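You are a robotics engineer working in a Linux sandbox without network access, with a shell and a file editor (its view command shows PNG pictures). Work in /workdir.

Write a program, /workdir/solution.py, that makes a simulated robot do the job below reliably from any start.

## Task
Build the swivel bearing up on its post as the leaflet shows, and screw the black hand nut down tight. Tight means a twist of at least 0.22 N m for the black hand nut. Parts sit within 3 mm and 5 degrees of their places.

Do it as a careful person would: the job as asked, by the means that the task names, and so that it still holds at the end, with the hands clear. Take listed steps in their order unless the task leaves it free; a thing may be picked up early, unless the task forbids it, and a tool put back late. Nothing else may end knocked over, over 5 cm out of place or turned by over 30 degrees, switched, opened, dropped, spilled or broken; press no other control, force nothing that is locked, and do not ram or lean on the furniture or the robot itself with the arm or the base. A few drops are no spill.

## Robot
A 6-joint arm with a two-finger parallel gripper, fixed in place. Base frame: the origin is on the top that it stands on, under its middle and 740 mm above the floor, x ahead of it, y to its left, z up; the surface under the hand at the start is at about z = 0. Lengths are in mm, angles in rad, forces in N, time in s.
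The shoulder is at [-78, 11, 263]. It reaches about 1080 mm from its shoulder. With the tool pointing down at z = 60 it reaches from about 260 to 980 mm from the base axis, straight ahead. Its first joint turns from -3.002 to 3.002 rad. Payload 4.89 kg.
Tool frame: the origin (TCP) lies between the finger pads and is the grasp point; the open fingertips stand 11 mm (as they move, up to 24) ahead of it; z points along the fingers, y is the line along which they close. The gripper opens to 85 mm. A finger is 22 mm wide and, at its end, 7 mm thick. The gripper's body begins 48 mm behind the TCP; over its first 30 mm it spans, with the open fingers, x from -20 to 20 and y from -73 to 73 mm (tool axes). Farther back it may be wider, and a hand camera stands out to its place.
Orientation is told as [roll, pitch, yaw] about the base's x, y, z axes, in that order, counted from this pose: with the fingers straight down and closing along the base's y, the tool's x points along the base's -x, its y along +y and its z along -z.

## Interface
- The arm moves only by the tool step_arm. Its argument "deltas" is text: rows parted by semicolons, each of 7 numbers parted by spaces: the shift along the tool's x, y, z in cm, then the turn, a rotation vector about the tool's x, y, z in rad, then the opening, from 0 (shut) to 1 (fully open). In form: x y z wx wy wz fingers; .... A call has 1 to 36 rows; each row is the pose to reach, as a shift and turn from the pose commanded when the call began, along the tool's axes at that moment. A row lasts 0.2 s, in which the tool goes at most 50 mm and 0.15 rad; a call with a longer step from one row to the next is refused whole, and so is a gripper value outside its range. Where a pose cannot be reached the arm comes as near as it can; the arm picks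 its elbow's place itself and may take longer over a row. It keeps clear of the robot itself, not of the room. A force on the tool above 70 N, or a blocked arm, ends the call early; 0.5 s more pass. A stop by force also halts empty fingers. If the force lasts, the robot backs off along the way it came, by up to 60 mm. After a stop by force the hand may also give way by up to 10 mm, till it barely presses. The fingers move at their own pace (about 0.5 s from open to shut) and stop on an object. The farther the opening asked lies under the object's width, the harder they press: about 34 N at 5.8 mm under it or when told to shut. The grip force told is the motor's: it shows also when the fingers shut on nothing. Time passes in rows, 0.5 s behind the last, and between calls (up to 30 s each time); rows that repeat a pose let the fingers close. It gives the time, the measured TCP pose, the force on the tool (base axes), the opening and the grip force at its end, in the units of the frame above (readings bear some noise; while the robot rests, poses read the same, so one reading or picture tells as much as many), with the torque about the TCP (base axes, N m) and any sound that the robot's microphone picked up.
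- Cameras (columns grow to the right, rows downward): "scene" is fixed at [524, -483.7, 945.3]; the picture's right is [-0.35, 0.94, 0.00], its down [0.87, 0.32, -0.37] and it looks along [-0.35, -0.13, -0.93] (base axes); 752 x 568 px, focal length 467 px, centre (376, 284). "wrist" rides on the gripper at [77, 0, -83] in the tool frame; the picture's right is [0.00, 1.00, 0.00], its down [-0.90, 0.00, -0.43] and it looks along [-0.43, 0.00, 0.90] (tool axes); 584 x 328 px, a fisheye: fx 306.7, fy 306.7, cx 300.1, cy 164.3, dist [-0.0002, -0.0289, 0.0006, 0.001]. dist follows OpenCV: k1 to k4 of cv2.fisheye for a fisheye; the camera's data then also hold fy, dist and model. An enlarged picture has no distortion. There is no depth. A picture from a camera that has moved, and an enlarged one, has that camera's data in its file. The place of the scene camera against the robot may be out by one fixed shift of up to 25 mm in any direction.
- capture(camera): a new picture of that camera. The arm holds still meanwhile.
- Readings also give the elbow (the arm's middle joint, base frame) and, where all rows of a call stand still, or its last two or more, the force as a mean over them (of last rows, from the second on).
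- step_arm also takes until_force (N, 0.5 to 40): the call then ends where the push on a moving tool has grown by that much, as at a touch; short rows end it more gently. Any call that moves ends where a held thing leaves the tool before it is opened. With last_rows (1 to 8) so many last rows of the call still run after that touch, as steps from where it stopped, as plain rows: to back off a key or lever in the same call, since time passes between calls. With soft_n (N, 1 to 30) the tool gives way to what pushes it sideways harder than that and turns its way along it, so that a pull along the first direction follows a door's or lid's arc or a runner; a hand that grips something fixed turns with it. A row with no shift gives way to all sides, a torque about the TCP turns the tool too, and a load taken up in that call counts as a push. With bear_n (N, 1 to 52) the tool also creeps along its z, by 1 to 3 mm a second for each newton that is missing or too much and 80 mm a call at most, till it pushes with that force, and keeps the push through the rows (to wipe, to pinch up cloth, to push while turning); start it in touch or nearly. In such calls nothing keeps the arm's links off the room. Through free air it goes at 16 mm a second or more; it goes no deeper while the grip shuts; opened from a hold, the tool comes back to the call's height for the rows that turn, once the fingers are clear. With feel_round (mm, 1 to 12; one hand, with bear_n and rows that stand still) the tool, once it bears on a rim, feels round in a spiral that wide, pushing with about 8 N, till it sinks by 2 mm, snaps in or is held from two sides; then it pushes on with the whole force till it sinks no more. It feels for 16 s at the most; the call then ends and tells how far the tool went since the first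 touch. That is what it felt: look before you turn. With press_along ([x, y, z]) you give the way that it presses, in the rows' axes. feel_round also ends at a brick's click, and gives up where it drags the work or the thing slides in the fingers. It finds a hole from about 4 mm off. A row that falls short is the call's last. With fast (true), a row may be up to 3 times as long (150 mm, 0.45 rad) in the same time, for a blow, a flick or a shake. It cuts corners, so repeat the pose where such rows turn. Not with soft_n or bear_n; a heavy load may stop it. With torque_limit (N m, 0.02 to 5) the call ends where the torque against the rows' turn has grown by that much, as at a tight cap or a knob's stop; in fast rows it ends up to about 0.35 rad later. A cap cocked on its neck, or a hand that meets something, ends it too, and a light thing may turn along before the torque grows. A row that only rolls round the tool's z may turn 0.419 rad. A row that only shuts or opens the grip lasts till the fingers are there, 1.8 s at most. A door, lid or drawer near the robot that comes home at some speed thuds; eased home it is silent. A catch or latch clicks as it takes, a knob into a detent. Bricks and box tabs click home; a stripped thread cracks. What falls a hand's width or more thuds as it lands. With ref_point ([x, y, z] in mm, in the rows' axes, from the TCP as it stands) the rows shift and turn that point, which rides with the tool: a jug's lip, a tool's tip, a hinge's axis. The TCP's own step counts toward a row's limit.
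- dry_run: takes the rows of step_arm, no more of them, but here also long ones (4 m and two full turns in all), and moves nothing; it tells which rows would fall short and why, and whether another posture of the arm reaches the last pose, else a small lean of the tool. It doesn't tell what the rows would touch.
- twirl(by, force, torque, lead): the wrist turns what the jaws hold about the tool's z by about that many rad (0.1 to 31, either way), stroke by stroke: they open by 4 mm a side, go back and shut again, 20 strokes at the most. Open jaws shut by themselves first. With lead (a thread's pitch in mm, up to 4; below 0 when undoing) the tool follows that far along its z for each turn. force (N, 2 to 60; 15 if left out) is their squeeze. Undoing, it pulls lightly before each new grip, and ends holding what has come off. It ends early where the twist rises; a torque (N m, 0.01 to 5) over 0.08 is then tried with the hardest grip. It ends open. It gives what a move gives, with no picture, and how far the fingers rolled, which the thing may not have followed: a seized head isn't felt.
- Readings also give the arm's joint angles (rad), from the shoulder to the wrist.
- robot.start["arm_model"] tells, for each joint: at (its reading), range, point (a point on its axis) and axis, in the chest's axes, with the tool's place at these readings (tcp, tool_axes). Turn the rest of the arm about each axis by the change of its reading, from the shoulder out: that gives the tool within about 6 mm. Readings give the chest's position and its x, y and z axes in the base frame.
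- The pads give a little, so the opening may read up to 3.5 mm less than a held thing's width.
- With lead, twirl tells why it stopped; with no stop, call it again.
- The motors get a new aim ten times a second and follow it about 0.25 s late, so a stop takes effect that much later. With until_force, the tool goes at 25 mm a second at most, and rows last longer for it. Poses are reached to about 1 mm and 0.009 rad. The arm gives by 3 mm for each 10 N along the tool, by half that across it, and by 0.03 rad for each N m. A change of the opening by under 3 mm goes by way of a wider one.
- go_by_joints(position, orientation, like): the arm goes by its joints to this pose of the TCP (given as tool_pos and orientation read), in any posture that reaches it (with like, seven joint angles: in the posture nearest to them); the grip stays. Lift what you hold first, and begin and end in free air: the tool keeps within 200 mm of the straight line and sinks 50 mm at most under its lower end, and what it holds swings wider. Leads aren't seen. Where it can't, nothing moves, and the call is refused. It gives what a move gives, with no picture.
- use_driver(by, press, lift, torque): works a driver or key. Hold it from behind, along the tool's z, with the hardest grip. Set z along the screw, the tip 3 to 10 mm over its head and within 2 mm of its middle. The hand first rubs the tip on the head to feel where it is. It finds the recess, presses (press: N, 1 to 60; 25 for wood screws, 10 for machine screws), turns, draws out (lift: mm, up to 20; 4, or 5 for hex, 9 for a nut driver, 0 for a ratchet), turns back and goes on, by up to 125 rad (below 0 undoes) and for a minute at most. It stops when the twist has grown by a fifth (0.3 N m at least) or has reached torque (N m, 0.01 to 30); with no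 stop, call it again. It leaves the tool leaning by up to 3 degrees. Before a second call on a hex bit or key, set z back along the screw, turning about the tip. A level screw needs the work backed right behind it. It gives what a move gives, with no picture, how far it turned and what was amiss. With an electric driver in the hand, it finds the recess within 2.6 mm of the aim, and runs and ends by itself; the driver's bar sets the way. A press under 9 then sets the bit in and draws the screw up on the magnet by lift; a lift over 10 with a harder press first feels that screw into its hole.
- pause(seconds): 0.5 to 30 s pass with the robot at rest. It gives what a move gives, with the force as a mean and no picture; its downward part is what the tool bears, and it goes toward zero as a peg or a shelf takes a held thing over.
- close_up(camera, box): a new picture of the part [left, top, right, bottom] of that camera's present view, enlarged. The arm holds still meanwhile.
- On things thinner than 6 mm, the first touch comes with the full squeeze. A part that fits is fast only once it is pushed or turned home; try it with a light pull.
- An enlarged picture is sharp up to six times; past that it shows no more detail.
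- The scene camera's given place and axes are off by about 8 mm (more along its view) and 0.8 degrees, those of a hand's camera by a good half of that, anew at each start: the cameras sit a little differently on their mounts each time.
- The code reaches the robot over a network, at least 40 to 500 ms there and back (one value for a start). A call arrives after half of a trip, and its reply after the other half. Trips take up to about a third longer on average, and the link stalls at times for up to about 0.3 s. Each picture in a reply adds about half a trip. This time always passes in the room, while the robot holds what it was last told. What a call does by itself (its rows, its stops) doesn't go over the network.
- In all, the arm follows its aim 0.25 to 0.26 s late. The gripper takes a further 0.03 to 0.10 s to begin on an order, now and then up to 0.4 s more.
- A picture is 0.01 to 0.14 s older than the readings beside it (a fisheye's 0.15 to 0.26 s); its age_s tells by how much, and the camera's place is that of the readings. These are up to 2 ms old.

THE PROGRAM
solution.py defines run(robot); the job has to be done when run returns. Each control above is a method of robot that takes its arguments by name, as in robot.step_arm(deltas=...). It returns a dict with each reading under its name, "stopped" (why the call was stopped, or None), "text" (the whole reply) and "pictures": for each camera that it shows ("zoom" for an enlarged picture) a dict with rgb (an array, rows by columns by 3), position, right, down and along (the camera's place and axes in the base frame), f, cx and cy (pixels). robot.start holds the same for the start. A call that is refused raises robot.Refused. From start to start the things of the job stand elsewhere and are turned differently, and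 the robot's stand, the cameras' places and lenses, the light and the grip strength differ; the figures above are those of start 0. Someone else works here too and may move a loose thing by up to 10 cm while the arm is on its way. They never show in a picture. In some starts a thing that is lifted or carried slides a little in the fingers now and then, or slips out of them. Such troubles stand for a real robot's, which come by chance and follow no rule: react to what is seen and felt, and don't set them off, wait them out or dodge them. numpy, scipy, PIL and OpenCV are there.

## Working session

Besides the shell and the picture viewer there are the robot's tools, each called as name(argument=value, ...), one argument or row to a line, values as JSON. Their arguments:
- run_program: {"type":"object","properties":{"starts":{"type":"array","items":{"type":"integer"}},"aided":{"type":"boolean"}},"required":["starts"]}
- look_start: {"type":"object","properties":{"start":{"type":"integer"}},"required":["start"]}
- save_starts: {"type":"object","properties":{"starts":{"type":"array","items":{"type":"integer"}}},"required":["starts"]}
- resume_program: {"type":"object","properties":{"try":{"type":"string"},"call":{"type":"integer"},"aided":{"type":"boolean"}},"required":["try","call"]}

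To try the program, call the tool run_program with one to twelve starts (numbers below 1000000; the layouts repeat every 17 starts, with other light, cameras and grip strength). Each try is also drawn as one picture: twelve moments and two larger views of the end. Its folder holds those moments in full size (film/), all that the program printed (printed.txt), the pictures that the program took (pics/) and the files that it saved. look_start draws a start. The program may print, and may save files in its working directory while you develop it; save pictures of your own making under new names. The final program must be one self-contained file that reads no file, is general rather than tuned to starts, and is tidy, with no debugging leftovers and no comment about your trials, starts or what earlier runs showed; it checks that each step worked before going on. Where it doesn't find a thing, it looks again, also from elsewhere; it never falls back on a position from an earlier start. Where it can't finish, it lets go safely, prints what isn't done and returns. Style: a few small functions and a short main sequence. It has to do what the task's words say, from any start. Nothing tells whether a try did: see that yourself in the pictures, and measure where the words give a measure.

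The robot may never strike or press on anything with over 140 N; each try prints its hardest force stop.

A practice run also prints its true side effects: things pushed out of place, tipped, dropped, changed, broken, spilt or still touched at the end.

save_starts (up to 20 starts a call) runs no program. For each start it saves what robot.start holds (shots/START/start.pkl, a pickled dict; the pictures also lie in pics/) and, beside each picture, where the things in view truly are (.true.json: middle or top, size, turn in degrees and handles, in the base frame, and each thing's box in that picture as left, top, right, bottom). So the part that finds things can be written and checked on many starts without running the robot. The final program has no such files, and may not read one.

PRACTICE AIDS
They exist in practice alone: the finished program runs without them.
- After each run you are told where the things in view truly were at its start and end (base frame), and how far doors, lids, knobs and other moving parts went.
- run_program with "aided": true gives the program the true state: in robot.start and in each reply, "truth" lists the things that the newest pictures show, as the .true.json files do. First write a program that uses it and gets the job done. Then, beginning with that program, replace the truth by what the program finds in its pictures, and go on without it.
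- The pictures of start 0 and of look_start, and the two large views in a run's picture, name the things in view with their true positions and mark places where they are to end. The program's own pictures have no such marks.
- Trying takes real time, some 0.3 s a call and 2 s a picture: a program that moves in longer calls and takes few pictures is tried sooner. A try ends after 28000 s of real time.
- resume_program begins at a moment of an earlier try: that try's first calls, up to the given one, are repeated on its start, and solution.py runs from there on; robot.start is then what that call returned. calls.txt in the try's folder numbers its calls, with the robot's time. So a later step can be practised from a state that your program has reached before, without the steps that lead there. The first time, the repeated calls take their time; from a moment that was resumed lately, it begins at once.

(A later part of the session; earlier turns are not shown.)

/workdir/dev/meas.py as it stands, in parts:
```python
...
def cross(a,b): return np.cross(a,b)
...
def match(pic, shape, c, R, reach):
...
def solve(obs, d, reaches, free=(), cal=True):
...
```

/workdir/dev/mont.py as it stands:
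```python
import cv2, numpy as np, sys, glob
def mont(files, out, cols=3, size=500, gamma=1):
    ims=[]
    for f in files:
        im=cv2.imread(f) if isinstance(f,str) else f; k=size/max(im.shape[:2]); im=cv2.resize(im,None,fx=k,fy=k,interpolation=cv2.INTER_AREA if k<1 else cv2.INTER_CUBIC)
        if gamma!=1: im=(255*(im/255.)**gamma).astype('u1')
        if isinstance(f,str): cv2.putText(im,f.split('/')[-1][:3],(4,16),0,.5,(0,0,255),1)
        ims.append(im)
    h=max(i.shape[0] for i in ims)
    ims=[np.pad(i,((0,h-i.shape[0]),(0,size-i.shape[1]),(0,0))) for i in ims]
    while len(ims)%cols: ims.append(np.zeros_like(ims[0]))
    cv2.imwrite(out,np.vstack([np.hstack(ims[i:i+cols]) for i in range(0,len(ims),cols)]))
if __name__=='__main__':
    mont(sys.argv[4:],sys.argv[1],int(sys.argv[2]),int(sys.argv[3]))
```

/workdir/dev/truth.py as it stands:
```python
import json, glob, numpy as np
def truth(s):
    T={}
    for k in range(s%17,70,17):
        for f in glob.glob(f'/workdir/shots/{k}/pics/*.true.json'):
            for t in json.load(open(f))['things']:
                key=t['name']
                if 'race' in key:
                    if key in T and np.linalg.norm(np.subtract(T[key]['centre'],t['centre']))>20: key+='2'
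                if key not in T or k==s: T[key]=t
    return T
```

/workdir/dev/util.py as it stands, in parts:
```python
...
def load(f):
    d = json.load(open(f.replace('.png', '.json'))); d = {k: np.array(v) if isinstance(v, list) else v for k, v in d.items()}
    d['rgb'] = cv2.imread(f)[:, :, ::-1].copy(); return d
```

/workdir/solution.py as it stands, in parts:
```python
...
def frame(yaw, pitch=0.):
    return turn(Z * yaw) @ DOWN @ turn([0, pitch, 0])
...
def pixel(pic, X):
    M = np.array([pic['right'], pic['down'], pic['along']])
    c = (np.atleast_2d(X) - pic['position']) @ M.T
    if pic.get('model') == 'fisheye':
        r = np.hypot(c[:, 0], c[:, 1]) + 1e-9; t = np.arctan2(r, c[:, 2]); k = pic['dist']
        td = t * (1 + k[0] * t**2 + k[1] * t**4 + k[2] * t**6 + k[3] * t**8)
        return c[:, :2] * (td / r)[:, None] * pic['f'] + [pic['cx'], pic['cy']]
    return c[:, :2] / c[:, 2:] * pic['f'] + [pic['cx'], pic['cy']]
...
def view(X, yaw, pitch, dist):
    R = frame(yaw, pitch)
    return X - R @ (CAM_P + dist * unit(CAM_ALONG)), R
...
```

```bash
mkdir -p /workdir/src; cd /workdir/src; cat > a_geometry.py <<'E'
"""Builds the swivel bearing on its post and screws the hand nut down.

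Lengths are in mm, angles in rad, forces in N. All things are found with the
wrist camera, by fitting their known outlines to the edges in its pictures.
"""
from functools import lru_cache
from itertools import product

import cv2
import numpy as np
from scipy.spatial.transform import Rotation

X, Y, Z = np.eye(3)
MAT, POST_TOP, STAND_TOP = 11.0, 147.0, 20.0  # heights over the table


class Stuck(Exception):
    """A step could not be done."""


# ---------------------------------------------------------------- geometry

def norm(v):
    return np.sqrt((v * v).sum(-1))


def unit(v):
    return v / (norm(v)[..., None] + 1e-12)


def turn(vector):
    return cv2.Rodrigues(np.asarray(vector, float))[0]


def angle(a, b):
    """The angle between two directions, or between two sets of axes."""
    cos = a @ b if a.ndim == 1 else (np.sum(a * b) - 1) / 2
    return np.arccos(np.clip(cos, -1, 1))


def toward(axis):
    """The shortest turn that takes the vertical to this axis."""
    return turn(unit(np.cross(Z, axis) + 1e-9 * X) * angle(Z, axis))


def circle(count):
    return np.arange(count) * 2 * np.pi / count


def grid(half, step):
    """A level square of points round the origin; rows grow with y."""
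    ticks = np.arange(-int(half / step), int(half / step) + 1) * step
    return ticks[None, :, None] * X + ticks[:, None, None] * Y


class Pose:
    """A place p and the axes R (as columns) that stand there."""

    def __init__(self, p=(0, 0, 0), R=np.eye(3)):
        self.p, self.R, self.axis = np.asarray(p, float), R, R[:, 2]

    def __call__(self, points):
        return np.asarray(points) @ self.R.T + self.p

    def __matmul__(self, other):
        return Pose(self(other.p), self.R @ other.R)

    def __add__(self, shift):
        return Pose(self.p + shift, self.R)

    def local(self, points):
        return (points - self.p) @ self.R

    def inverse(self):
        return Pose(-self.p @ self.R, self.R.T)

    def turned(self, vector):
        return Pose(self.p, turn(vector) @ self.R)


def line(start, end, step=40.0):
    """Poses along a straight way, without its first one."""
    twist = Rotation.from_matrix(end.R @ start.R.T).as_rotvec()
    count = int(max(norm(end.p - start.p) / step, norm(twist) / 0.13)) + 1
    return [start.turned(twist * k) + (end.p - start.p) * k
            for k in np.arange(1, count + 1) / count]


def box_distance(points, middle, half):
    over = np.abs(points - middle) - half
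    return norm(np.maximum(over, 0)) + np.minimum(over.max(-1), 0)


def drum_distance(points, radius, low, high):
    """Distance from an upright cylinder round the origin."""
    out = norm(points[..., :2]) - radius
    over = np.maximum(low - points[..., 2], points[..., 2] - high)
    return np.where((out > 0) & (over > 0), np.hypot(out, over), np.maximum(out, over))


E
cat > b_parts.py <<'E'
# --------------------------------------------------------------- the parts

class Shape:
    """A round part, with its origin at half its height.

    outline: the (radius, height) corners of its section.
    drums: (radius, low, high) cylinders that enclose it.
    band: the cylinder on which it is gripped.
    sided: whether it matters which end is up. lobes: their depth on its rim.
    """

    def __init__(self, name, colour, height, outline, drums=(), band=None, sided=False, lobes=0.0):
        self.name, self.colour, self.sided, self.lobes = name, colour, sided, lobes
        self.half = height / 2
        self.outline = np.array(outline, float) - [0, self.half]
        self.drums = [(r, low - self.half, high - self.half) for r, low, high in drums]
        self.band = band and (band[0], band[1] - self.half, band[2] - self.half)
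        self.size = norm(self.outline).max() + lobes
        solid = np.zeros((1600, 500), np.uint8)
        cv2.fillPoly(solid, [np.int32(np.round((self.outline + [0, 100]) * 8))], 1)
        self.solid = cv2.erode(solid, np.ones((3, 3)))

    def unhidden(self, points, eye):
        depths = np.r_[0.5, 1, 1.6, 2.4, 3.4, np.arange(5, 60, 2.5), np.arange(60, 140, 6)]
        way = points[:, None] + unit(eye - points)[:, None] * depths[:, None]
        rows = np.clip((way[..., 2] + 100) * 8 + 0.5, 0, 1599).astype(int)
        columns = np.clip(norm(way[..., :2]) * 8 + 0.5, 0, 499).astype(int)
        return ~self.solid[rows, columns].any(1)

    @lru_cache(maxsize=None)
    def aspect(self, degrees, distance):
        """Edge points, their directions and face points as seen from the side of +x."""
        eye = turn(Y * np.radians(degrees)) @ Z * distance
        points, directions, faces = [], [], []
        for (r, z), (r2, z2) in zip(self.outline, np.roll(self.outline, -1, 0)):
            t = circle(int(4.2 * r) + 1)
            out = np.outer(np.cos(t), X) + np.outer(np.sin(t), Y)
            if r > 0:
                points.append(r * out + z * Z)
                directions.append(np.cross(Z, out))
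            if np.hypot(r2 - r, z2 - z) > 3:
                faces.append(out[::3] * (r + r2) / 2 + Z * (z + z2) / 2)
            if abs(r2 - r) < 0.3 and z2 - z > 2 and eye[0] > r + 1:
                for side in (-1, 1):
                    flank = turn(Z * side * np.arccos(r / eye[0])) @ X * r
                    points.append(flank + np.outer(np.arange(z + 0.7, z2, 1.2), Z))
                    directions.append(0 * points[-1] + Z)
        points, directions, faces = map(np.vstack, (points, directions, faces))
        seen = self.unhidden(points, eye)
        return points[seen], directions[seen], faces[self.unhidden(faces, eye)]

    def seen_from(self, eye, pose):
        """Edge points, their normals across the line of sight, and face points."""
        own = pose.local(eye)
        distance = 1.2 ** round(np.log(norm(own)) / np.log(1.2))
        aspect = self.aspect(2 * round(np.degrees(angle(unit(own), Z)) / 2), distance)
        spin = turn(Z * np.arctan2(own[1], own[0]))
        points, directions, faces = (a @ spin.T for a in aspect)
        if self.lobes:
            out = unit(points * (X + Y)) * (norm(points[:, :2]) > 15)[:, None]
            phase = 8 * np.arctan2(points[:, 1:2], points[:, :1])
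            points = points + self.lobes * np.cos(phase) * out
            directions = directions - 0.42 * self.lobes * np.sin(phase) * out * (directions[:, 2:] == 0)
        points = pose(points)
        return points, unit(np.cross(eye - points, directions @ pose.R.T)), pose(faces)

    def foot(self, pose):
        """The height of its lowest point."""
        rise, spread = pose.axis[2], norm(pose.axis[:2])
        return pose.p[2] + min(min(low * rise, high * rise) - r * spread for r, low, high in self.drums)


POST = Shape('post', 'plain', 136,
             [(0, 13.6), (40, 13.6), (40, 17.1), (28, 20.7), (26, 30), (10, 30), (10, 119),
              (8, 122), (5.9, 122), (5.9, 133.5), (4.9, 136), (0, 136)],
             [(40, 0, 21), (28, 0, 30), (10, 0, 122), (6, 0, 136)], sided=True)
RACE = Shape('steel race', 'plain', 8,
             [(10.4, 0.6), (25, 0.6), (25, 7.1), (24.1, 8), (11.2, 8), (10.4, 7.1)],
             [(25, 0, 8)], (25, 0, 8))
CAGE = Shape('brass ball cage', 'brass', 9,
             [(10.4, 1.3), (23.9, 1.3), (23.9, 7.8), (23.4, 8.4), (10.8, 8.4), (10.4, 7.8)],
             [(24, 0, 9)], (24, 1, 8))
WHITE = Shape('white lower bush', 'plain', 20,
              [(10.4, 0.5), (21, 0.6), (21, 2.9), (14, 3.7), (14, 19), (13.2, 20), (11.1, 20), (10.4, 19.1)],
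              [(21, 0, 3.5), (14, 0, 20)], (14, 4, 20), sided=True)
HUB = Shape('brown hub', 'dark', 56,
            [(14.3, 1.2), (15.4, 0), (20.4, 0), (22.35, 0.8), (22.35, 5.8), (21, 6.2), (21, 49.8),
             (22.35, 50.2), (22.35, 55.2), (20.4, 56), (15.4, 56), (14.3, 54.8)],
            [(22.3, 0, 56)], (22.3, 0, 56))
BLUE = Shape('blue upper bush', 'blue', 24,
             [(10.4, 0.8), (14, 0.8), (14, 16), (21, 17), (21, 23.3), (20.1, 24), (11.1, 24), (10.4, 23.4)],
             [(14, 0, 16), (21, 16, 24)], (21, 16, 24), sided=True)
WASHER = Shape('washer', 'plain', 3,
               [(6.5, 0.3), (19, 0.3), (19, 2.6), (18.6, 3), (6.9, 3), (6.5, 2.6)],
               [(19, 0, 3)], (19, 0, 3))
NUT = Shape('black hand nut', 'dark', 16,
            [(6.2, 0), (19.2, 0), (19.2, 15.5), (8.1, 15.9), (6.2, 15.9)],
            [(20, 0, 16)], (20, 4, 16), sided=True, lobes=1.2)

# The leaflet's order, and the height of each part's middle in its place.
STACK = [(RACE, 45), (CAGE, 53.5), (RACE, 62), (WHITE, 76), (HUB, 97), (BLUE, 121),
         (WASHER, 134.5), (NUT, 144)]


class Thing:
    def __init__(self, shape, pose, score=1.0):
        self.shape, self.pose, self.score = shape, pose, score

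    def distance(self, points):
        own = self.pose.local(points)
        return np.min([drum_distance(own, *drum) for drum in self.shape.drums], 0)


E
cat > c_vision.py <<'E'
# ------------------------------------------------------------------ vision

class Picture:
    def __init__(self, data, correction=Pose()):
        self.given = Pose(data['position'], np.column_stack([data[k] for k in ('right', 'down', 'along')]))
        self.camera = self.given @ correction
        self.f, self.centre, self.lens = data['f'], [data['cx'], data['cy']], data.get('dist')
        self.rgb = np.float32(data['rgb'])
        self.soft = cv2.GaussianBlur(255 * (self.rgb / 255) ** 0.7, (0, 0), 1.0)

    def pixel(self, points):
        own = self.camera.local(points)
        if self.lens is None:
            return own[..., :2] / np.maximum(own[..., 2:], 1) * self.f + self.centre
        t = np.arctan2(norm(own[..., :2]), own[..., 2])[..., None]
        bent = t * np.polyval([*self.lens[::-1], 1], t * t)
        return unit(own[..., :2]) * bent * self.f + self.centre

    def shows(self, points):
        pixels = self.pixel(points)
        return ((pixels > 1) & (pixels < np.array(self.rgb.shape[1::-1]) - 1)).all(-1)

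    def sample(self, image, points):
        pixels = np.float32(np.clip(self.pixel(points) - 0.5, -9, 9999))
        return cv2.remap(image, pixels, None, cv2.INTER_LINEAR, borderMode=cv2.BORDER_REPLICATE)

    def grain(self, point):
        """The size of a pixel at this point."""
        return norm(point - self.camera.p) / self.f

    def edge_field(self, points, step):
        """Edge directions on a grid of points, as doubled angles of length 0 to 1."""
        blur = max(0.3, 0.4 * step / self.grain(points.mean((0, 1))))
        patch = self.sample(cv2.GaussianBlur(self.soft, (0, 0), blur), points)
        gx, gy = cv2.Sobel(patch, -1, 1, 0) / 8, cv2.Sobel(patch, -1, 0, 1) / 8
        field = np.dstack([(gx * gx - gy * gy).sum(2), 2 * (gx * gy).sum(2)])
        return np.float32(field / (norm(field)[..., None] + 60) * self.shows(points)[..., None])


def best_shift(field, pattern):
    """How well a pattern matches at best, and its shift (x, y) from the middle in cells."""
    scores = cv2.matchTemplate(np.float32(field), np.float32(pattern), cv2.TM_CCORR)
    _, best, _, place = cv2.minMaxLoc(scores)
    return best, np.array([*place, 0]) - (len(scores) - 1) / 2 * (X + Y)


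def search(picture, shape, middle, axes, reach):
    """The best of these sets of axes, shifted across the view by up to reach."""
    eye, step = picture.camera.p, 1.0
    sight = Pose(middle, toward(unit(eye - middle)))
    field = picture.edge_field(sight(grid(1.15 * shape.size + reach, step)), step)
    half, found = int(1.15 * shape.size / step), []
    for R in axes:
        points, normals, _ = shape.seen_from(eye, Pose(middle, R))
        own, normals = sight.local(points), normals @ sight.R
        cells = own[:, :2] / (1 - own[:, 2:] / norm(eye - middle)) / step
        columns, rows = np.clip(np.round(cells).astype(int) + half, 0, 2 * half).T
        double = 2 * np.arctan2(normals[:, 1], normals[:, 0])
        pattern = np.zeros((2 * half + 1, 2 * half + 1, 2))
        pattern[rows, columns] = np.column_stack([np.cos(double), np.sin(double)])
        score, shift = best_shift(field, pattern / norm(pattern).sum())
        found.append(Thing(shape, Pose(sight(shift * step), R), score))
    return max(found, key=lambda thing: thing.score)


def edge_offsets(picture, points, normals, reach):
    """How far along its normal each point's nearest edge lies, and its weight (0 to 1)."""
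    step = max(0.7 * picture.grain(points[0]), 0.12)
    ticks = np.arange(-int(reach / step) - 3, int(reach / step) + 4) * step
    values = picture.sample(picture.soft, points[:, None] + normals[:, None] * ticks[:, None])
    slope = norm(values[:, 2:] - values[:, :-2])
    inner, ticks = slope[:, 1:-1], ticks[2:-2]
    peak = (inner >= slope[:, 2:]) & (inner > slope[:, :-2]) & (inner > 2.5)
    each = np.arange(len(points))
    k = (peak * np.sqrt(inner) * np.exp(-1.5 * (ticks / reach) ** 2)).argmax(1)
    before, top, after = slope[each, k], slope[each, k + 1], slope[each, k + 2]
    offset = ticks[k] + step * 0.5 * (before - after) / np.minimum(before - 2 * top + after, -1e-6)
    offset = np.where(peak[each, k], offset, 0)
    weight = peak[each, k] * np.minimum(top / 10, 1) / (1 + (offset / (0.4 * reach)) ** 2)
    return offset, weight * picture.shows(points)


FREE = (0.1, 0.1, 0.1, 100, 100, 100)
UPRIGHT = (0.1, 0.1, 1e5, 1e8, 1e8, 100)


def refine(pictures, thing, stiffness=FREE, keep=None, calibrate=False):
    """Fits a thing's pose to the pictures' edges; with calibrate, the camera's mount too.

    stiffness holds back shifts and turns about the thing's own axes; keep picks the edge points.
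    """
    pose = thing.pose
    brake = np.diag([*stiffness, *([0.1] * 3 + [1e4] * 3 if calibrate else [1e14] * 6)])
    for reach in (3, 2.5, 2, 1.5, 1.5, 1, 1, 0.8, 0.8):
        normal, pull = brake.copy(), np.zeros(12)
        for picture in pictures:
            camera = picture.camera
            points, normals, _ = thing.shape.seen_from(camera.p, pose)
            offset, weight = edge_offsets(picture, points, normals, reach)
            weight = weight * keep(points) if keep else weight
            slopes = np.hstack([normals @ pose.R, np.cross(points - pose.p, normals) @ pose.R,
                                -normals @ camera.R, -np.cross(points - camera.p, normals) @ camera.R])
            normal += slopes.T @ (slopes * weight[:, None])
            pull += slopes.T @ (weight * offset)
        change = np.linalg.solve(normal, pull)
        pose = pose @ Pose(change[:3], turn(change[3:6]))
        for picture in pictures if calibrate else []:
            picture.camera = picture.camera @ Pose(change[6:9], turn(change[9:]))
    return Thing(thing.shape, pose, np.mean([rate(p, thing.shape, pose, keep) for p in pictures]))


def rate(picture, shape, pose, keep=None):
    """How well a part at this pose explains the picture (0 to 1); 0 if its colour is wrong."""
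    points, normals, faces = shape.seen_from(picture.camera.p, pose)
    weight = edge_offsets(picture, points, normals, 1.2)[1]
    colours = colour_shares(picture, faces)
    return np.average(weight, weights=keep(points) + 1e-9 if keep else None) * (colours[shape.colour] > 0.35)


def colour_shares(picture, points):
    """Which share of these points has each of the parts' colours."""
    r, g, b = picture.sample(picture.rgb, points.reshape(-1, 1, 3))[:, 0].T + 3
    blue, brass = b > 1.7 * r, (r > 1.9 * b) & (g > 1.4 * b)
    dark = (r + g + b < 0.7 * np.percentile(picture.rgb[::8, ::8].sum(2), 70)) & ~blue & ~brass
    shares = dict(blue=blue, brass=brass, dark=dark, plain=~blue & ~brass)
    return {colour: share.mean() for colour, share in shares.items()}


def leanings(shape, axis=Z, most=np.pi):
    """Sets of axes that the part may have, leaning from this axis by at most so much."""
    most = min(most, np.pi if shape.sided else 1.7 if shape is HUB else 0.7)
    axes = [toward(axis) @ toward(turn(Z * t) @ turn(Y * lean) @ Z)
            for lean in np.arange(0, most + 0.01, np.pi / 14)
            for t in circle(int(28 * np.sin(lean)) + 1)]
    return [R @ turn(Z * spin) for R in axes for spin in ((0, 0.26, 0.52) if shape.lobes else (0,))]


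def locate(picture, shape, middle, axes, reach, **options):
    return refine([picture], search(picture, shape, middle, axes, reach), **options)


def round_spots(picture, middle, radius):
    """Places near the table where edges run in all directions, the clearest first."""
    points = grid(1.3 * radius, 1.5) + middle
    field = picture.edge_field(points, 1.5)
    disc = np.float32(norm(grid(28, 1.5)) < 28)
    disc /= disc.sum()
    strength = cv2.filter2D(norm(field), -1, disc) - norm(cv2.filter2D(field, -1, disc))
    strength = cv2.GaussianBlur(strength, (0, 0), 4)
    peak = (strength == cv2.dilate(strength, np.ones((17, 17)))) & (strength > 0.03)
    return points[peak][np.argsort(-strength[peak])]


def identify(picture, spot, shapes):
    """The part of these shapes that fits best at a spot, or None."""
    colours = colour_shares(picture, grid(20, 2) + spot)
    sight = (picture.camera.p - spot) / (picture.camera.p - spot)[2]
    found = [locate(picture, shape, spot + sight * (min(shape.half, 22) + 7 - spot[2]), leanings(shape), 14)
             for shape in shapes if colours[shape.colour] > 0.2]
    found = [t for t in found if t.score > 0.4 and -15 < t.shape.foot(t.pose) < 45]
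    return max(found, key=lambda thing: thing.score, default=None)


def find_pattern(picture, feature, pattern, around, reach, yaws, step):
    """Where a level pattern, up to 700 across, best matches a feature of the colours."""
    points = grid(350 + reach, step) + around
    field = feature(*(picture.sample(picture.rgb, points) + 3).transpose(2, 0, 1)) * picture.shows(points)
    found = []
    for R in [turn(Z * yaw) for yaw in yaws]:
        cells = pattern(*(grid(350, step) @ R)[..., :2].transpose(2, 0, 1))
        score, shift = best_shift(field, cells / np.abs(cells).sum())
        found.append((score, Pose(around + shift * step, R)))
    return max(found, key=lambda match: match[0])


def find_board(picture, around, reach, yaws, step):
    """The green board; its y runs from the post's side to the leaflet's."""
    def green(r, g, b):
        return np.clip((np.log(g * g / (r * b)) - 0.17) / 0.06, -1, 1) * (b < 1.1 * g) - (b >= 1.1 * g)

    def board(x, y):
        edge = np.maximum(abs(x) - 296, abs(y) - 121)
        plate = (abs(x) < 65) & (abs(y + 35) < 55)
        return np.clip(-edge / step, -1, 1) * (edge < 25) - 2.0 * plate
    return find_pattern(picture, green, board, around * (X + Y) + MAT * Z, reach, yaws, step)


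def find_leaflet(picture, board):
    """The middle of the leaflet's foot line; its y runs away from the board."""
    def cream(r, g, b):
        return np.log(r) + 2 * np.log(r / b)

    def foot(x, y):
        paper = (abs(x) < 210) & (y > 0) & (y < 40)
        table = (abs(x) < 250) & (y > -18) & (y < 40) & ~paper
        return paper / paper.sum() - table / table.sum()
    yaws = np.arctan2(board.R[1, 0], board.R[0, 0]) + np.arange(-0.2, 0.2, 0.015)
    return find_pattern(picture, cream, foot, board([0, 200, -MAT]), 190, yaws, 3)[1]


E
cat > d_arm.py <<'E'
# ----------------------------------------------------------------- the arm

DOWN = np.diag([-1.0, 1.0, -1.0])
SHOULDER = np.array([60.0, 0.0, 263.0])
LOWEST = np.array([-2.9, -1.6, 0.15, -1.1, 0.45, -3.0])
HIGHEST = np.array([2.9, 1.9, 2.82, 4.7, 2.7, 3.0])
SIGHT = unit(np.array([-0.28, 0.0, 0.96]))  # a line of sight clear of the fingers, in the tool's axes


def skeleton(q):
    """The elbow, the three wrist joints and the tool's pose at these joint angles."""
    out, side = turn(Z * q[0]).T[:2]
    elbow = SHOULDER + 7 * side + 425 * (np.sin(q[1]) * out + np.cos(q[1]) * Z)
    first = elbow + 392 * (np.sin(q[1] + q[2]) * out + np.cos(q[1] + q[2]) * Z)
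    pitch = q[1] + q[2] - q[3]
    link = np.cos(pitch) * out - np.sin(pitch) * Z
    second = first + 127 * side
    third = second + 100 * link
    z = np.cos(q[4]) * side - np.sin(q[4]) * np.cross(link, side)
    x = -np.cos(q[5]) * link - np.sin(q[5]) * np.cross(z, link)
    return elbow, first, second, third, Pose(third + 242 * z, np.column_stack([x, np.cross(z, x), z]))


def joints_for(pose):
    """The joint angles for a tool pose in the working posture, or None if it is out of reach."""
    z, x = pose.axis, pose.R[:, 0]
    third = pose.p - 242 * z - SHOULDER
    if norm(third[:2]) < 170:
        return None
    swing = np.arctan2(third[1], third[0]) - np.arcsin(134 / norm(third[:2]))
    out, side = turn(Z * swing).T[:2]
    pitch = np.arctan2(-z @ out, -z[2])
    link = np.cos(pitch) * out - np.sin(pitch) * Z
    first = third - 100 * link
    cos = ((first @ out) ** 2 + first[2] ** 2 - 425 ** 2 - 392 ** 2) / (2 * 425 * 392)
    bend = np.arccos(np.clip(cos, -1, 1))
    lift = np.arctan2(first @ out, first[2]) - np.arctan2(392 * np.sin(bend), 425 + 392 * cos)
    q = np.array([swing, lift, bend, lift + bend - pitch, angle(z, side),
                  np.arctan2(-x @ np.cross(z, link), -x @ link)])
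    return q if (q > LOWEST).all() and (q < HIGHEST).all() else None


def joint_way(start, end):
    """Tool poses along which all joints turn evenly, without the first one."""
    poses = [skeleton(q)[-1] for q in np.linspace(start, end, 13)]
    most = max(max(norm(a.p - b.p) / 42, angle(a.R, b.R) / 0.13) for a, b in zip(poses, poses[1:]))
    return [skeleton(q)[-1] for q in np.linspace(start, end, int(12 * most) + 2)[1:]]


def fingertip(width):
    """How far the fingertips stand ahead of the TCP at this opening."""
    return 11 + 0.92 * (np.sqrt(57.15 ** 2 - (width / 2 - 4.6) ** 2) - 42.8)


@lru_cache(maxsize=None)
def hand_balls(width):
    """Balls (x, y, z, radius) that cover the hand and its camera, in the tool's frame."""
    pad, tip = width / 2, fingertip(width)
    finger = [(pad, 0), (pad + 7, 0), (pad, 8), (pad, 18), (pad, 28), (pad, 37),
              (pad + 14, 7), (pad + 15, 20), (pad + 17, 33)]
    links = [(pad + 12, tip - 46), (pad + 22, tip - 56), (pad / 2 + 41, -62), (pad / 2 + 40, -84)]
    balls = [(x, s * y, tip - back, 0) for y, back in finger for x in (-11, 0, 11) for s in (-1, 1)]
    balls += [(x, s * y, z, 12) for y, z in links for x in (-9, 9) for s in (-1, 1)]
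    balls += [(x, y, z, 13) for x in (-9, 0, 9) for y in (-36, -18, 0, 18, 36) for z in (-58, -76, -94)]
    balls += [(32 * np.cos(t), 32 * np.sin(t), -108, 9) for t in circle(10)]
    balls += [(-47, y, z, 15) for y in (-8, 8) for z in (-92, -110)]
    balls += [(0, 0, -135, 42), (0, 0, -165, 42), (0, 0, -200, 45), (84, 0, -100, 26), (55, 0, -120, 18)]
    return np.array(balls)


class Arm:
    def __init__(self, robot):
        self.robot, self.opening, self.correction = robot, 85.0, Pose()
        self.note(robot.start)
        self.wrist = Picture(robot.start['pictures']['wrist'])
        self.mount = self.pose.inverse() @ self.wrist.given

    def note(self, reading):
        """Takes over a reply's readings; returns why the call stopped, if it did."""
        self.pose = Pose(reading['tool_pos'], Rotation.from_euler('xyz', reading['orientation']).as_matrix() @ DOWN)
        self.joints = np.delete(reading['joint angles'], 2)
        self.width, self.force = reading['width'], np.array(reading['ft_force'])
        if reading['stopped']: say('  stop', reading['stopped'][:70], self.pose.p, self.force, self.width)  # dbg
        return reading['stopped']

    def rows(self, poses):
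        steps = [self.pose.inverse() @ pose for pose in poses]
        rows = [[*step.p / 10, *Rotation.from_matrix(step.R).as_rotvec(), self.opening / 85] for step in steps]
        return ';'.join(' '.join('%.5f' % value for value in row) for row in rows)

    def follow(self, poses, **options):
        for first in range(0, len(poses), 36):
            stopped = self.note(self.robot.step_arm(deltas=self.rows(poses[first:first + 36]), **options))
            if stopped:
                return stopped

    def move(self, goal):
        return self.follow(line(self.pose, goal) + [goal] * 2)

    def creep(self, goal, force):
        """Moves slowly, and stops at a touch."""
        return self.follow(line(self.pose, goal, 4) + [goal], until_force=force)

    def set_fingers(self, opening):
        self.opening = opening
        self.follow([self.pose] * 4)

    def can_follow(self, poses):
        """Whether the robot itself finds this way in reach and clear of its own body."""
        poses = poses[::-1][::len(poses) // 36 + 1][::-1]
        try:
            text = self.robot.dry_run(deltas=self.rows(poses))['text']
            if 'fall short' in text: say('  dry', poses[-1].p, text[:200])  # dbg
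            return 'fall short' not in text
        except self.robot.Refused as e:
            say('  dry refused', e)  # dbg
            return False

    def travel_cost(self, pose):
        q = joints_for(pose)
        return np.inf if q is None else np.abs(q - self.joints) @ [1, 1, 1, 0.5, 0.5, 0.5]

    def capture(self):
        return Picture(self.robot.capture(camera='wrist')['pictures']['wrist'], self.correction)

    def zoom(self, point, radius):
        self.wrist.camera = self.pose @ self.mount @ self.correction
        half = np.clip(radius / self.wrist.grain(point), 45, 150)
        middle = np.clip(self.wrist.pixel(point), half, np.array(self.wrist.rgb.shape[1::-1]) - half)
        box = [int(v) for v in (*(middle - half), *(middle + half))]
        return Picture(self.robot.close_up(camera='wrist', box=box)['pictures']['zoom'], self.correction)

    def unfold(self):
        """Lifts the hand over everything on the bench, in the working posture."""
        q, wanted = self.joints, joints_for(self.pose)
        if wanted is not None and np.abs(q - wanted).max() < 0.2:
            self.move(self.pose + Z * max(0, 380 - self.pose.p[2]))
            return
        for swing in (q[0], 0.45):
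            self.follow(joint_way(self.joints, [swing, -1.1, 0.95, -0.15, np.pi / 2, q[5]]))
        home = [0.45, -0.45, 1.9, 1.45, np.pi / 2, 0]
        goal = skeleton(home)[-1]
        self.note(self.robot.go_by_joints(
            position=goal.p.tolist(), orientation=Rotation.from_matrix(goal.R @ DOWN).as_euler('xyz').tolist(),
            like=np.insert(home, 2, 0).tolist()))


E
cat > e_bench.py <<'E'
# --------------------------------------------------------------- the bench

class Bench:
    """What is known to stand on the table, and the room that it leaves the arm."""

    def __init__(self):
        self.board = self.leaflet = self.post = None
        self.loose, self.built = [], []

    def distance(self, points):
        """The distance of each point from the nearest thing."""
        gaps = [box_distance(points, (17, -40, 87), (138, 175, 14)),  # the robot's stand
                drum_distance(points - (60, 0, 0), 80, 0, 335),
                drum_distance(points - (-80, -170, 0), 30, 0, 2000)]
        if self.board is None:
            return np.min(gaps + [points[..., 2] - 290], 0)
        own = self.board.local(points) + MAT * Z
        gaps += [own[..., 2], 580 + own[..., 0], 380 - own[..., 1],  # table and walls
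                 box_distance(own, 0, (301, 126, MAT)),
                 box_distance(own, (0, -35, 0), (67, 57, MAT + 18)),  # the post's plate and bolts
                 drum_distance(own - (-220, 50, 0), 13, 0, STAND_TOP)]  # the washer's stand
        x, y, z = np.moveaxis(self.leaflet.local(points), -1, 0)
        gaps.append(np.max([0.5 * z - 0.866 * y - 5, abs(x) - 222, z - 270, y - 200], 0))
        gaps += [thing.distance(points) for thing in [self.post] + self.built]
        gaps += [thing.distance(points) - 3 for thing in self.loose]
        return np.min(gaps, 0)

    def room(self, pose, width, load=None):
        """The gaps left round the fingers and round the rest of the arm at this tool pose."""
        q = joints_for(pose)
        if q is None:
            return np.array([-99.0, -99.0])
        elbow, first, second, third, _ = skeleton(q)
        links = np.vstack([np.linspace(elbow, first, 8), np.linspace(first, second, 3), third])
        balls = hand_balls(round(width, 1))
        if load:
            balls = np.vstack([balls, [*load.pose.p, load.shape.size]])
        radii = np.r_[balls[:, 3], [45] * len(links)]
        gaps = self.distance(np.vstack([pose(balls[:, :3]), links])) - radii
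        return np.array([gaps[radii == 0].min(), gaps[radii > 0].min()])

    def in_sight(self, eye, point, spare=45):
        """Whether nothing stands between the eye and the last stretch to a point."""
        way = point + np.outer(np.arange(spare, norm(eye - point), 12), unit(eye - point))
        return self.board is None or self.distance(way).min() > 12

    def route(self, start, goal, width, load=None):
        """A free way for the tool: up, across by the joints and down. None if there is none."""
        ends = [self.room(pose, width, load).min() for pose in (start, goal)]
        for outward, height in product((0, 120), (0, 130, 220, 300, 380)):
            up, over = (pose + Z * max(0, height - pose.p[2]) + outward * unit((pose.p - SHOULDER) * (X + Y))
                        for pose in (start, goal))
            first, last = joints_for(up), joints_for(over)
            if first is None or last is None:
                continue
            legs = [(line(start, up), min(ends[0] - 1, 15)), (joint_way(first, last), min(*ends, 25) - 1),
                    (line(over, goal), min(ends[1] - 1, 15))]
            if all(self.room(pose, width, load).min() >= least for leg, least in legs for pose in leg):
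                return [pose for leg, _ in legs for pose in leg]

    def remember(self, thing):
        """Lists a loose part in place of worse sightings of it."""
        same = [t for t in self.loose if norm(t.pose.p - thing.pose.p) < 28]
        if all(t.score < thing.score for t in same):
            self.loose = [t for t in self.loose if t not in same] + [thing]

    def missing(self):
        """The shapes that are neither built in nor found yet."""
        known = [thing.shape for thing in self.built + self.loose]
        wanted = [shape for shape, _ in STACK]
        return [shape for shape in dict.fromkeys(wanted) if known.count(shape) < wanted.count(shape)]


E
cat > f_look.py <<'E'
# ----------------------------------------------------------------- looking

def go_to_first(arm, bench, options, load=None):
    """Goes to the first tool pose that can be reached, and returns its option, or None.

    Each option is a list of poses: the one to go to, then those that must be possible from there.
    """
    refused = []
    for poses in options:
        if any(angle(poses[0].R, R) < 0.2 for R in refused):
            continue
        way = bench.route(arm.pose, poses[0], arm.width if load else max(arm.width, arm.opening), load)
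        if way and arm.can_follow(way + poses[1:]):
            if not arm.follow(way + [poses[0]] * 3) and norm(arm.pose.p - poses[0].p) < 10:
                return poses
            if load:
                return None
        refused.append(poses[0].R)
        if len(refused) > 40:
            break


def aim(arm, bench, point, distance, slant=0.0, unlike=(), spare=45):
    """Points the camera at a point, at about this slant and from a side not yet used."""
    views = []
    for lean in sorted({0.0, 0.25, 0.5, 0.75, 1.0, slant}):
        for bearing in circle(12 if lean else 1):
            ray = turn(Z * bearing) @ turn(Y * lean) @ Z
            eye = point + ray * distance
            if not bench.in_sight(eye, point, spare):
                continue
            for roll in circle(12):
                R = toward(ray) @ turn(Z * roll) @ DOWN @ toward(SIGHT).T
                pose = Pose(eye - R @ arm.mount.p, R)
                alike = sum(np.exp(-angle(R, p.camera.R @ arm.mount.R.T)) + np.exp(-angle(ray, unit(p.camera.p - point)) * 3)
                            for p in unlike)
                views.append((4 * abs(lean - slant) + angle(pose.axis, -Z) + 0.4 * arm.travel_cost(pose) + 4 * alike, pose))
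    views = [pose for cost, pose in sorted(views, key=lambda view: view[0]) if np.isfinite(cost)]
    return go_to_first(arm, bench, ([pose] for pose in views if bench.room(pose, arm.opening).min() > 20))


def overview(arm, bench):
    """A picture of the whole board from above, and the board's pose in it."""
    scene = Picture(arm.robot.start['pictures']['scene'])
    score, board = find_board(scene, 400 * X, 700, circle(60), 10)
    say('scene board', score, board.p)  # dbg
    places = [board.p] * (score > 0.1) + [turn(Z * bearing) @ X * 420 for bearing in (-0.4, -1.1, 0.4, 1.1)]
    for _ in range(6):
        place = places.pop(0) if places else 400 * X
        if aim(arm, bench, place, 720):
            picture = arm.capture()
            score, board = find_board(picture, place, 500, circle(90), 8)
            say('wrist board', score, board.p)  # dbg
            if score > 0.5 and picture.shows(board([[-280, 0, 0], [280, 0, 0], [0, 200, 0]])).all():
                return picture, board
            places = [board.p] * (score > 0.2) + places
    raise Stuck('the board was not found')


def measure_post(arm, bench):
    """Measures the post from several sides, and with it how the camera sits on the hand."""
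    pictures, slopes, misses = [], [], []
    middle = bench.post.pose.p
    for _ in range(8):
        if len(pictures) < 4 and aim(arm, bench, middle, 270, 0.6, pictures, spare=90):
            picture = arm.zoom(middle, 90)
            seen = locate(picture, POST, middle, [np.eye(3)], 30)
            say('post', seen.score, seen.pose.p, seen.pose.axis)  # dbg
            if seen.score > 0.3:
                pictures.append(picture)
                R, ray = picture.camera.R, seen.pose.p - picture.camera.p
                slopes += [np.r_[n[:2], -n @ R, -np.cross(ray, n) @ R] for n in np.eye(3)]
                misses += list(seen.pose.p - middle)
    if len(pictures) < 3:
        raise Stuck('the post was not found')
    slopes = np.array(slopes)
    change = np.linalg.solve(slopes.T @ slopes + np.diag([0.01] * 5 + [1e4] * 3), slopes.T @ misses)
    for picture in pictures:
        picture.camera = picture.camera @ Pose(change[2:5], turn(change[5:]))
    bench.post = refine(pictures, Thing(POST, Pose(middle + [*change[:2], 0])), UPRIGHT, calibrate=True)
    arm.correction = pictures[0].given.inverse() @ pictures[0].camera
    say('POST', bench.post.score, bench.post.pose.p, arm.correction.p, np.degrees(Rotation.from_matrix(arm.correction.R).as_rotvec()))  # dbg


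def map_bench(arm, bench):
    """Finds the board, the leaflet and the post."""
    picture, board = overview(arm, bench)
    yaw = np.arctan2(board.R[1, 0], board.R[0, 0])

    def fit_board():
        picture.camera = picture.given @ arm.correction
        bench.board = find_board(picture, board.p, 24, yaw + np.arange(-0.08, 0.08, 0.004), 2)[1]
        bench.leaflet = find_leaflet(picture, bench.board)
    fit_board()
    bench.post = Thing(POST, Pose(bench.board([0, -35, POST.half])))
    measure_post(arm, bench)
    fit_board()
    say('board', bench.board.p, np.degrees(np.arctan2(bench.board.R[1, 0], bench.board.R[0, 0])), 'leaflet', bench.leaflet([0, 96, 0]), np.degrees(np.arctan2(bench.leaflet.R[1, 0], bench.leaflet.R[0, 0])))  # dbg
    bench.board += bench.post.pose.p - bench.board([0, -35, POST.half])


def scan(arm, bench, place, radius, slant=0.0, unlike=()):
    """Looks for the missing parts round a place on the table; returns the picture, if any."""
    place = place * (X + Y) + 15 * Z
    if not aim(arm, bench, place, 2.6 * radius, slant, unlike, spare=150):
        return None
    picture = arm.zoom(place, radius)
    for spot in round_spots(picture, place, radius):
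        taken = any(norm((t.pose.p - spot)[:2]) < 25 for t in bench.loose + [bench.post])
        if not taken and bench.distance(spot + 40 * unit(picture.camera.p - spot)) > 0:
            thing = identify(picture, spot, bench.missing())
            if thing:
                say(' saw', thing.shape.name, thing.score, thing.pose.p, thing.pose.axis)  # dbg
                bench.remember(thing)
    return picture


E
cat > g_main.py <<'E'
def run(robot):
    arm, bench = Arm(robot), Bench()
    arm.unfold()
    map_bench(arm, bench)
    for x, y in [(345, -175), (115, -175), (-115, -175), (-345, -175), (-345, 65), (-115, 65), (115, 65), (345, 65)]:
        scan(arm, bench, bench.board([x, y, 0]), 190)
    print('missing', [s.name for s in bench.missing()])
E
cat > z_debug.py <<'E'


import pickle, time
LOG = []
def say(*a):
    print(' '.join('%.2f' % x if isinstance(x, (float, np.floating)) else '[' + ' '.join('%.2f' % v if np.abs(x).max() <= 1.01 else '%.1f' % v for v in x) + ']' if isinstance(x, np.ndarray) else str(x) for x in a))
_run = run
_zoom = Arm.zoom
def _logged(self, point, radius):
    p = _zoom(self, point, radius); LOG.append(dict(point=point, radius=radius, tool=(self.pose.p, self.pose.R), corr=(self.correction.p, self.correction.R), width=self.width)); return p
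Arm.zoom = _logged
def run(robot):
    try: _run(robot)
    finally:
        pickle.dump(LOG, open('log.pkl', 'wb')); print('cpu %.0f' % time.process_time())
E
cat > build.sh <<'E'
#!/bin/bash
cd /workdir/src
if [ "$1" = final ]; then cat [a-y]_*.py | grep -v '# dbg$' > ../solution.py; else cat [a-z]_*.py > ../solution.py; fi
python -m py_compile ../solution.py && wc -l ../solution.py
E
chmod +x build.sh; ./build.sh
cd ..; cat > dev/t.py <<'E'
import sys; sys.path.insert(0,'/workdir')
from solution import *
from truth import truth
import time
for s in list(range(0,35)):
    st=pickle.load(open(f'../shots/{s}/start.pkl','rb')); T=truth(s); t=time.time()
    sc,b=find_board(Picture(st['pictures']['scene']),400*X,700,circle(60),10)
    say(s,sc,b([0,-35,0])[:2]-T['swivel post']['centre'][:2],np.degrees(np.arctan2(b.R[1,0],b.R[0,0])),time.time()-t)
E
cd dev; python t.py
```

```text
772 ../solution.py
0 0.81 [-3.0 -0.6] 132.00 0.23
1 0.63 [80.0 -15.0] 180.00 0.07
2 0.89 [0.0 -15.0] 180.00 0.09
3 0.88 [-10.0 -5.0] 180.00 0.09
4 0.90 [-20.0 -5.0] 180.00 0.07
5 0.84 [10.0 -5.0] 180.00 0.07
6 0.87 [0.0 -15.0] 180.00 0.07
7 0.87 [0.0 -5.0] 180.00 0.07
8 0.85 [-30.0 -5.0] 180.00 0.07
9 0.62 [20.0 -5.0] 180.00 0.07
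10 0.31 [20.0 -5.0] 180.00 0.07
11 0.84 [0.0 -5.0] 180.00 0.07
12 0.82 [-10.0 -35.0] 180.00 0.07
13 0.83 [40.0 15.0] 180.00 0.07
14 0.83 [-10.0 -5.0] 180.00 0.07
15 0.41 [-43.7 -64.8] -6.00 0.07
16 0.72 [-10.0 -5.0] 180.00 0.07
17 0.83 [-3.0 -10.6] 132.00 0.07
18 0.86 [0.0 -15.0] 180.00 0.07
19 0.77 [-10.0 15.0] 180.00 0.07
20 0.84 [0.0 -15.0] 180.00 0.07
21 0.92 [10.0 15.0] 180.00 0.07
22 0.83 [0.0 5.0] 180.00 0.08
23 0.62 [60.0 -25.0] 180.00 0.08
24 0.83 [10.0 -15.0] 180.00 0.15
25 0.90 [-10.0 -5.0] 180.00 0.07
26 0.87 [0.0 -5.0] 180.00 0.07
27 0.75 [0.0 -5.0] 180.00 0.07
28 0.88 [0.0 -5.0] 180.00 0.07
29 0.92 [20.0 -5.0] 180.00 0.07
30 0.31 [10.0 -15.0] 180.00 0.07
31 0.86 [10.0 15.0] 180.00 0.07
32 0.82 [-10.0 -35.0] 180.00 0.08
33 0.77 [20.0 5.0] 180.00 0.07
34 0.64 [7.0 -0.6] 132.00 0.07
```

run_program(
  starts=[0,5,11],
  aided=true,
)

```text
start 0: the program ran to its end; ended at 192 s after 46 calls; force stops 0; side effects: none; picture: runs/013_start0/film.png
truly, at the start (base frame, mm): steel bearing race middle [95.0, -598.0, 15.0], turned 144.0 degrees; brass ball cage middle [285.0, -576.0, 16.0], turned 73.0 degrees; steel bearing race middle [389.0, -608.0, 11.0], turned 161.0 degrees; brown swivel hub middle [186.0, -857.0, 22.0], turned 135.0 degrees; blue upper bush middle [-70.0, -480.0, 23.0], turned -63.0 degrees; wide top washer middle [244.0, -732.0, 22.0], turned -45.0 degrees; black hand nut middle [35.0, -562.0, 19.0], turned 118.0 degrees; swivel leaflet middle [-128.0, -673.0, 133.0], turned 130.0 degrees; swivel post middle [149.0, -516.0, 79.0], turned 135.0 degrees
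truly, at the end (base frame, mm): steel bearing race middle [95.0, -598.0, 15.0], turned 144.0 degrees; brass ball cage middle [285.0, -576.0, 16.0], turned 73.0 degrees; steel bearing race middle [389.0, -608.0, 11.0], turned 161.0 degrees; white lower bush middle [-136.0, -436.0, 21.0], turned 5.0 degrees; brown swivel hub middle [186.0, -857.0, 22.0], turned 135.0 degrees; blue upper bush middle [-70.0, -480.0, 23.0], turned -63.0 degrees; wide top washer middle [244.0, -732.0, 22.0], turned -45.0 degrees; black hand nut middle [35.0, -562.0, 19.0], turned 118.0 degrees; swivel leaflet middle [-128.0, -673.0, 133.0], turned 130.0 degrees; swivel post middle [149.0, -516.0, 79.0], turned 135.0 degrees; swivel job board middle [124.0, -541.0, 13.0], turned 135.0 degrees
scene board 0.81 [120.0 -540.0 11.0]
wrist board 0.86 [136.0 -540.0 11.0]
post 0.82 [155.1 -515.2 83.2] [-0.00 -0.01 1.00]
  dry [231.4 -555.9 232.9] would fall short: row 26, 27, 28 (row 26: joint 6 at its end (1 is at the shoulder); short by 1.0 mm and 2.531 rad; another posture of the arm reaches the last pose)
  dry [220.9 -504.2 243.6] would fall short: row 26, 27, 28 (row 26: joint 6 at its end (1 is at the shoulder); short by 2.0 mm and 2.513 rad; another posture of the arm reaches the last pose)
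  dry [183.7 -465.4 247.6] would fall short: row 27, 28 (row 27: joint 6 at its end (1 is at the shoulder); short by 3.0 mm and 2.496 rad; another posture of the arm reaches the last pose)
post 0.78 [146.8 -521.7 84.2] [0.00 0.00 1.00]
post 0.78 [146.9 -511.0 84.4] [0.00 -0.01 1.00]
  dry [114.8 -536.3 248.9] would fall short: row 27, 28 (row 27: joint 6 at its end (1 is at the shoulder); short by 1.0 mm and 2.042 rad; another posture of the arm reaches the last pose)
post 0.82 [150.6 -520.5 85.1] [-0.00 0.00 1.00]
POST 0.79 [148.5 -516.3 79.0] [4.9 -5.4 1.7] [0.27 -0.29 0.53]
board [126.0 -544.0 11.0] 134.62 leaflet [-249.7 -635.0 0.0] 123.17
 saw black hand nut 0.53 [-153.9 -105.1 16.8] [0.95 -0.00 -0.31]
 saw white lower bush 0.55 [-115.0 -216.4 14.1] [0.00 0.99 -0.12]
 saw steel race 0.55 [283.8 -580.1 -6.1] [0.07 0.14 0.99]
 saw steel race 0.49 [92.6 -598.7 7.9] [0.01 0.01 1.00]
 saw washer 0.80 [245.0 -730.6 15.4] [0.15 -0.19 0.97]
 saw blue upper bush 0.59 [-72.1 -479.4 21.7] [0.14 -0.04 0.99]
 saw brown hub 0.43 [-149.5 -549.6 27.6] [-0.72 -0.63 0.29]
missing ['brass ball cage']
cpu 125

start 5: the program ran to its end; ended at 105 s after 40 calls; force stops 0; side effects: none; picture: runs/013_start5/film.png
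truly, at the start (base frame, mm): steel bearing race middle [665.0, -172.0, 15.0], turned -75.0 degrees; brass ball cage middle [205.0, -162.0, 16.0], turned 86.0 degrees; steel bearing race middle [494.0, -233.0, 15.0], turned -31.0 degrees; white lower bush middle [185.0, -89.0, 10.0], turned -169.0 degrees; brown swivel hub middle [376.0, -93.0, 33.0], turned -152.0 degrees; blue upper bush middle [93.0, -332.0, 23.0], turned -118.0 degrees; wide top washer middle [590.0, -295.0, 22.0], turned 0.0 degrees; black hand nut middle [384.0, -375.0, 17.0], turned -112.0 degrees
truly, at the end (base frame, mm): steel bearing race middle [665.0, -172.0, 15.0], turned -75.0 degrees; brass ball cage middle [205.0, -162.0, 16.0], turned 86.0 degrees; steel bearing race middle [494.0, -233.0, 15.0], turned -31.0 degrees; white lower bush middle [185.0, -89.0, 10.0], turned -169.0 degrees; brown swivel hub middle [376.0, -93.0, 33.0], turned -152.0 degrees; blue upper bush middle [93.0, -332.0, 23.0], turned -118.0 degrees; wide top washer middle [590.0, -295.0, 22.0], turned 0.0 degrees; black hand nut middle [384.0, -375.0, 17.0], turned -112.0 degrees
scene board 0.84 [380.0 -250.0 11.0]
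wrist board 0.84 [372.0 -242.0 11.0]
post 0.84 [370.0 -211.6 77.9] [0.00 -0.00 1.00]
post 0.83 [367.8 -207.3 79.3] [-0.00 0.00 1.00]
post 0.83 [370.2 -208.1 80.6] [0.00 -0.01 1.00]
post 0.83 [366.2 -209.8 78.0] [-0.01 -0.00 1.00]
POST 0.78 [369.1 -209.1 79.0] [2.5 1.5 1.4] [0.00 -0.07 -0.31]
board [370.0 -244.0 11.0] -179.77 leaflet [468.1 -723.0 0.0] -179.20
 saw white lower bush 0.41 [203.3 -159.5 22.4] [0.24 -0.08 -0.97]
 saw washer 0.49 [182.7 -91.8 21.2] [-0.53 -0.08 0.84]
 saw black hand nut 0.51 [156.1 57.7 13.6] [0.99 0.02 0.14]
 saw brown hub 0.50 [381.1 -86.5 27.1] [-0.21 0.07 0.97]
 saw steel race 0.63 [493.3 -232.3 10.5] [0.02 -0.01 1.00]
 saw steel race 0.60 [665.9 -171.3 8.0] [-0.00 0.00 1.00]
 saw blue upper bush 0.57 [91.4 -330.6 19.9] [0.01 -0.01 1.00]
missing ['brass ball cage']
cpu 51

start 11: the program ran to its end; ended at 136 s after 41 calls; force stops 0; side effects: none; picture: runs/013_start11/film.png
truly, at the start (base frame, mm): steel bearing race middle [543.0, -255.0, 15.0], turned 86.0 degrees; brass ball cage middle [134.0, -268.0, 16.0], turned 53.0 degrees; steel bearing race middle [547.0, -174.0, 15.0], turned 113.0 degrees; white lower bush middle [411.0, -235.0, 21.0], turned 154.0 degrees; brown swivel hub middle [626.0, 8.0, 28.0], turned 30.0 degrees; blue upper bush middle [341.0, 13.0, 12.0], turned -26.0 degrees; wide top washer middle [640.0, -195.0, 22.0], turned 0.0 degrees; black hand nut middle [304.0, -275.0, 17.0], turned -87.0 degrees; swivel leaflet middle [460.0, -414.0, 133.0], turned 179.0 degrees; swivel job board middle [420.0, -145.0, 13.0], turned 180.0 degrees; swivel post middle [420.0, -110.0, 79.0], turned 180.0 degrees
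truly, at the end (base frame, mm): steel bearing race middle [543.0, -255.0, 15.0], turned 86.0 degrees; brass ball cage middle [134.0, -268.0, 16.0], turned 53.0 degrees; steel bearing race middle [547.0, -174.0, 15.0], turned 113.0 degrees; white lower bush middle [411.0, -235.0, 21.0], turned 154.0 degrees; brown swivel hub middle [626.0, 8.0, 28.0], turned 30.0 degrees; blue upper bush middle [341.0, 13.0, 12.0], turned -26.0 degrees; wide top washer middle [640.0, -195.0, 22.0], turned 0.0 degrees; black hand nut middle [304.0, -275.0, 17.0], turned -87.0 degrees
scene board 0.84 [420.0 -150.0 11.0]
wrist board 0.88 [428.0 -150.0 11.0]
post 0.87 [423.6 -108.1 78.3] [0.00 -0.01 1.00]
post 0.82 [417.0 -113.1 81.3] [0.00 0.01 1.00]
post 0.84 [421.6 -112.0 81.3] [-0.01 0.00 1.00]
  dry [329.1 -189.6 204.0] would fall short: row 27, 28, 29 (row 27: the arm would meet the robot's body; short by 4.0 mm and 3.002 rad; another posture of the arm reaches the last pose)
post 0.86 [414.5 -109.2 76.7] [0.00 -0.01 1.00]
POST 0.81 [419.0 -109.9 79.0] [2.4 -2.8 0.2] [0.21 0.13 -0.36]
board [418.0 -146.0 11.0] 179.77 leaflet [473.6 -606.8 0.0] 176.05
 saw black hand nut 0.69 [137.1 1.0 17.3] [0.92 -0.00 -0.39]
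 saw white lower bush 0.49 [135.5 -201.1 11.2] [0.92 -0.01 -0.39]
 saw blue upper bush 0.60 [341.6 13.5 8.0] [-0.15 -0.07 0.99]
 saw brown hub 0.55 [628.0 4.7 34.2] [-0.18 0.12 0.98]
 saw washer 0.75 [640.2 -199.6 11.6] [-0.01 0.04 1.00]
 saw steel race 0.63 [545.5 -175.4 10.6] [0.01 0.01 1.00]
 saw steel race 0.55 [542.3 -255.7 10.1] [0.00 0.11 0.99]
 saw brass ball cage 0.74 [133.9 -269.3 9.0] [-0.11 0.11 0.99]
missing []
cpu 96
```

```bash
cd /workdir/dev; python mont.py ../pics/a.png 5 380 $(ls ../runs/013_start0/pics/0*[mt].png | tail -n +2 | sed '3,5d') $(ls ../runs/013_start5/pics/0*[mt].png | tail -n +2| sed '3,5d')
```

```text
(no output)
```

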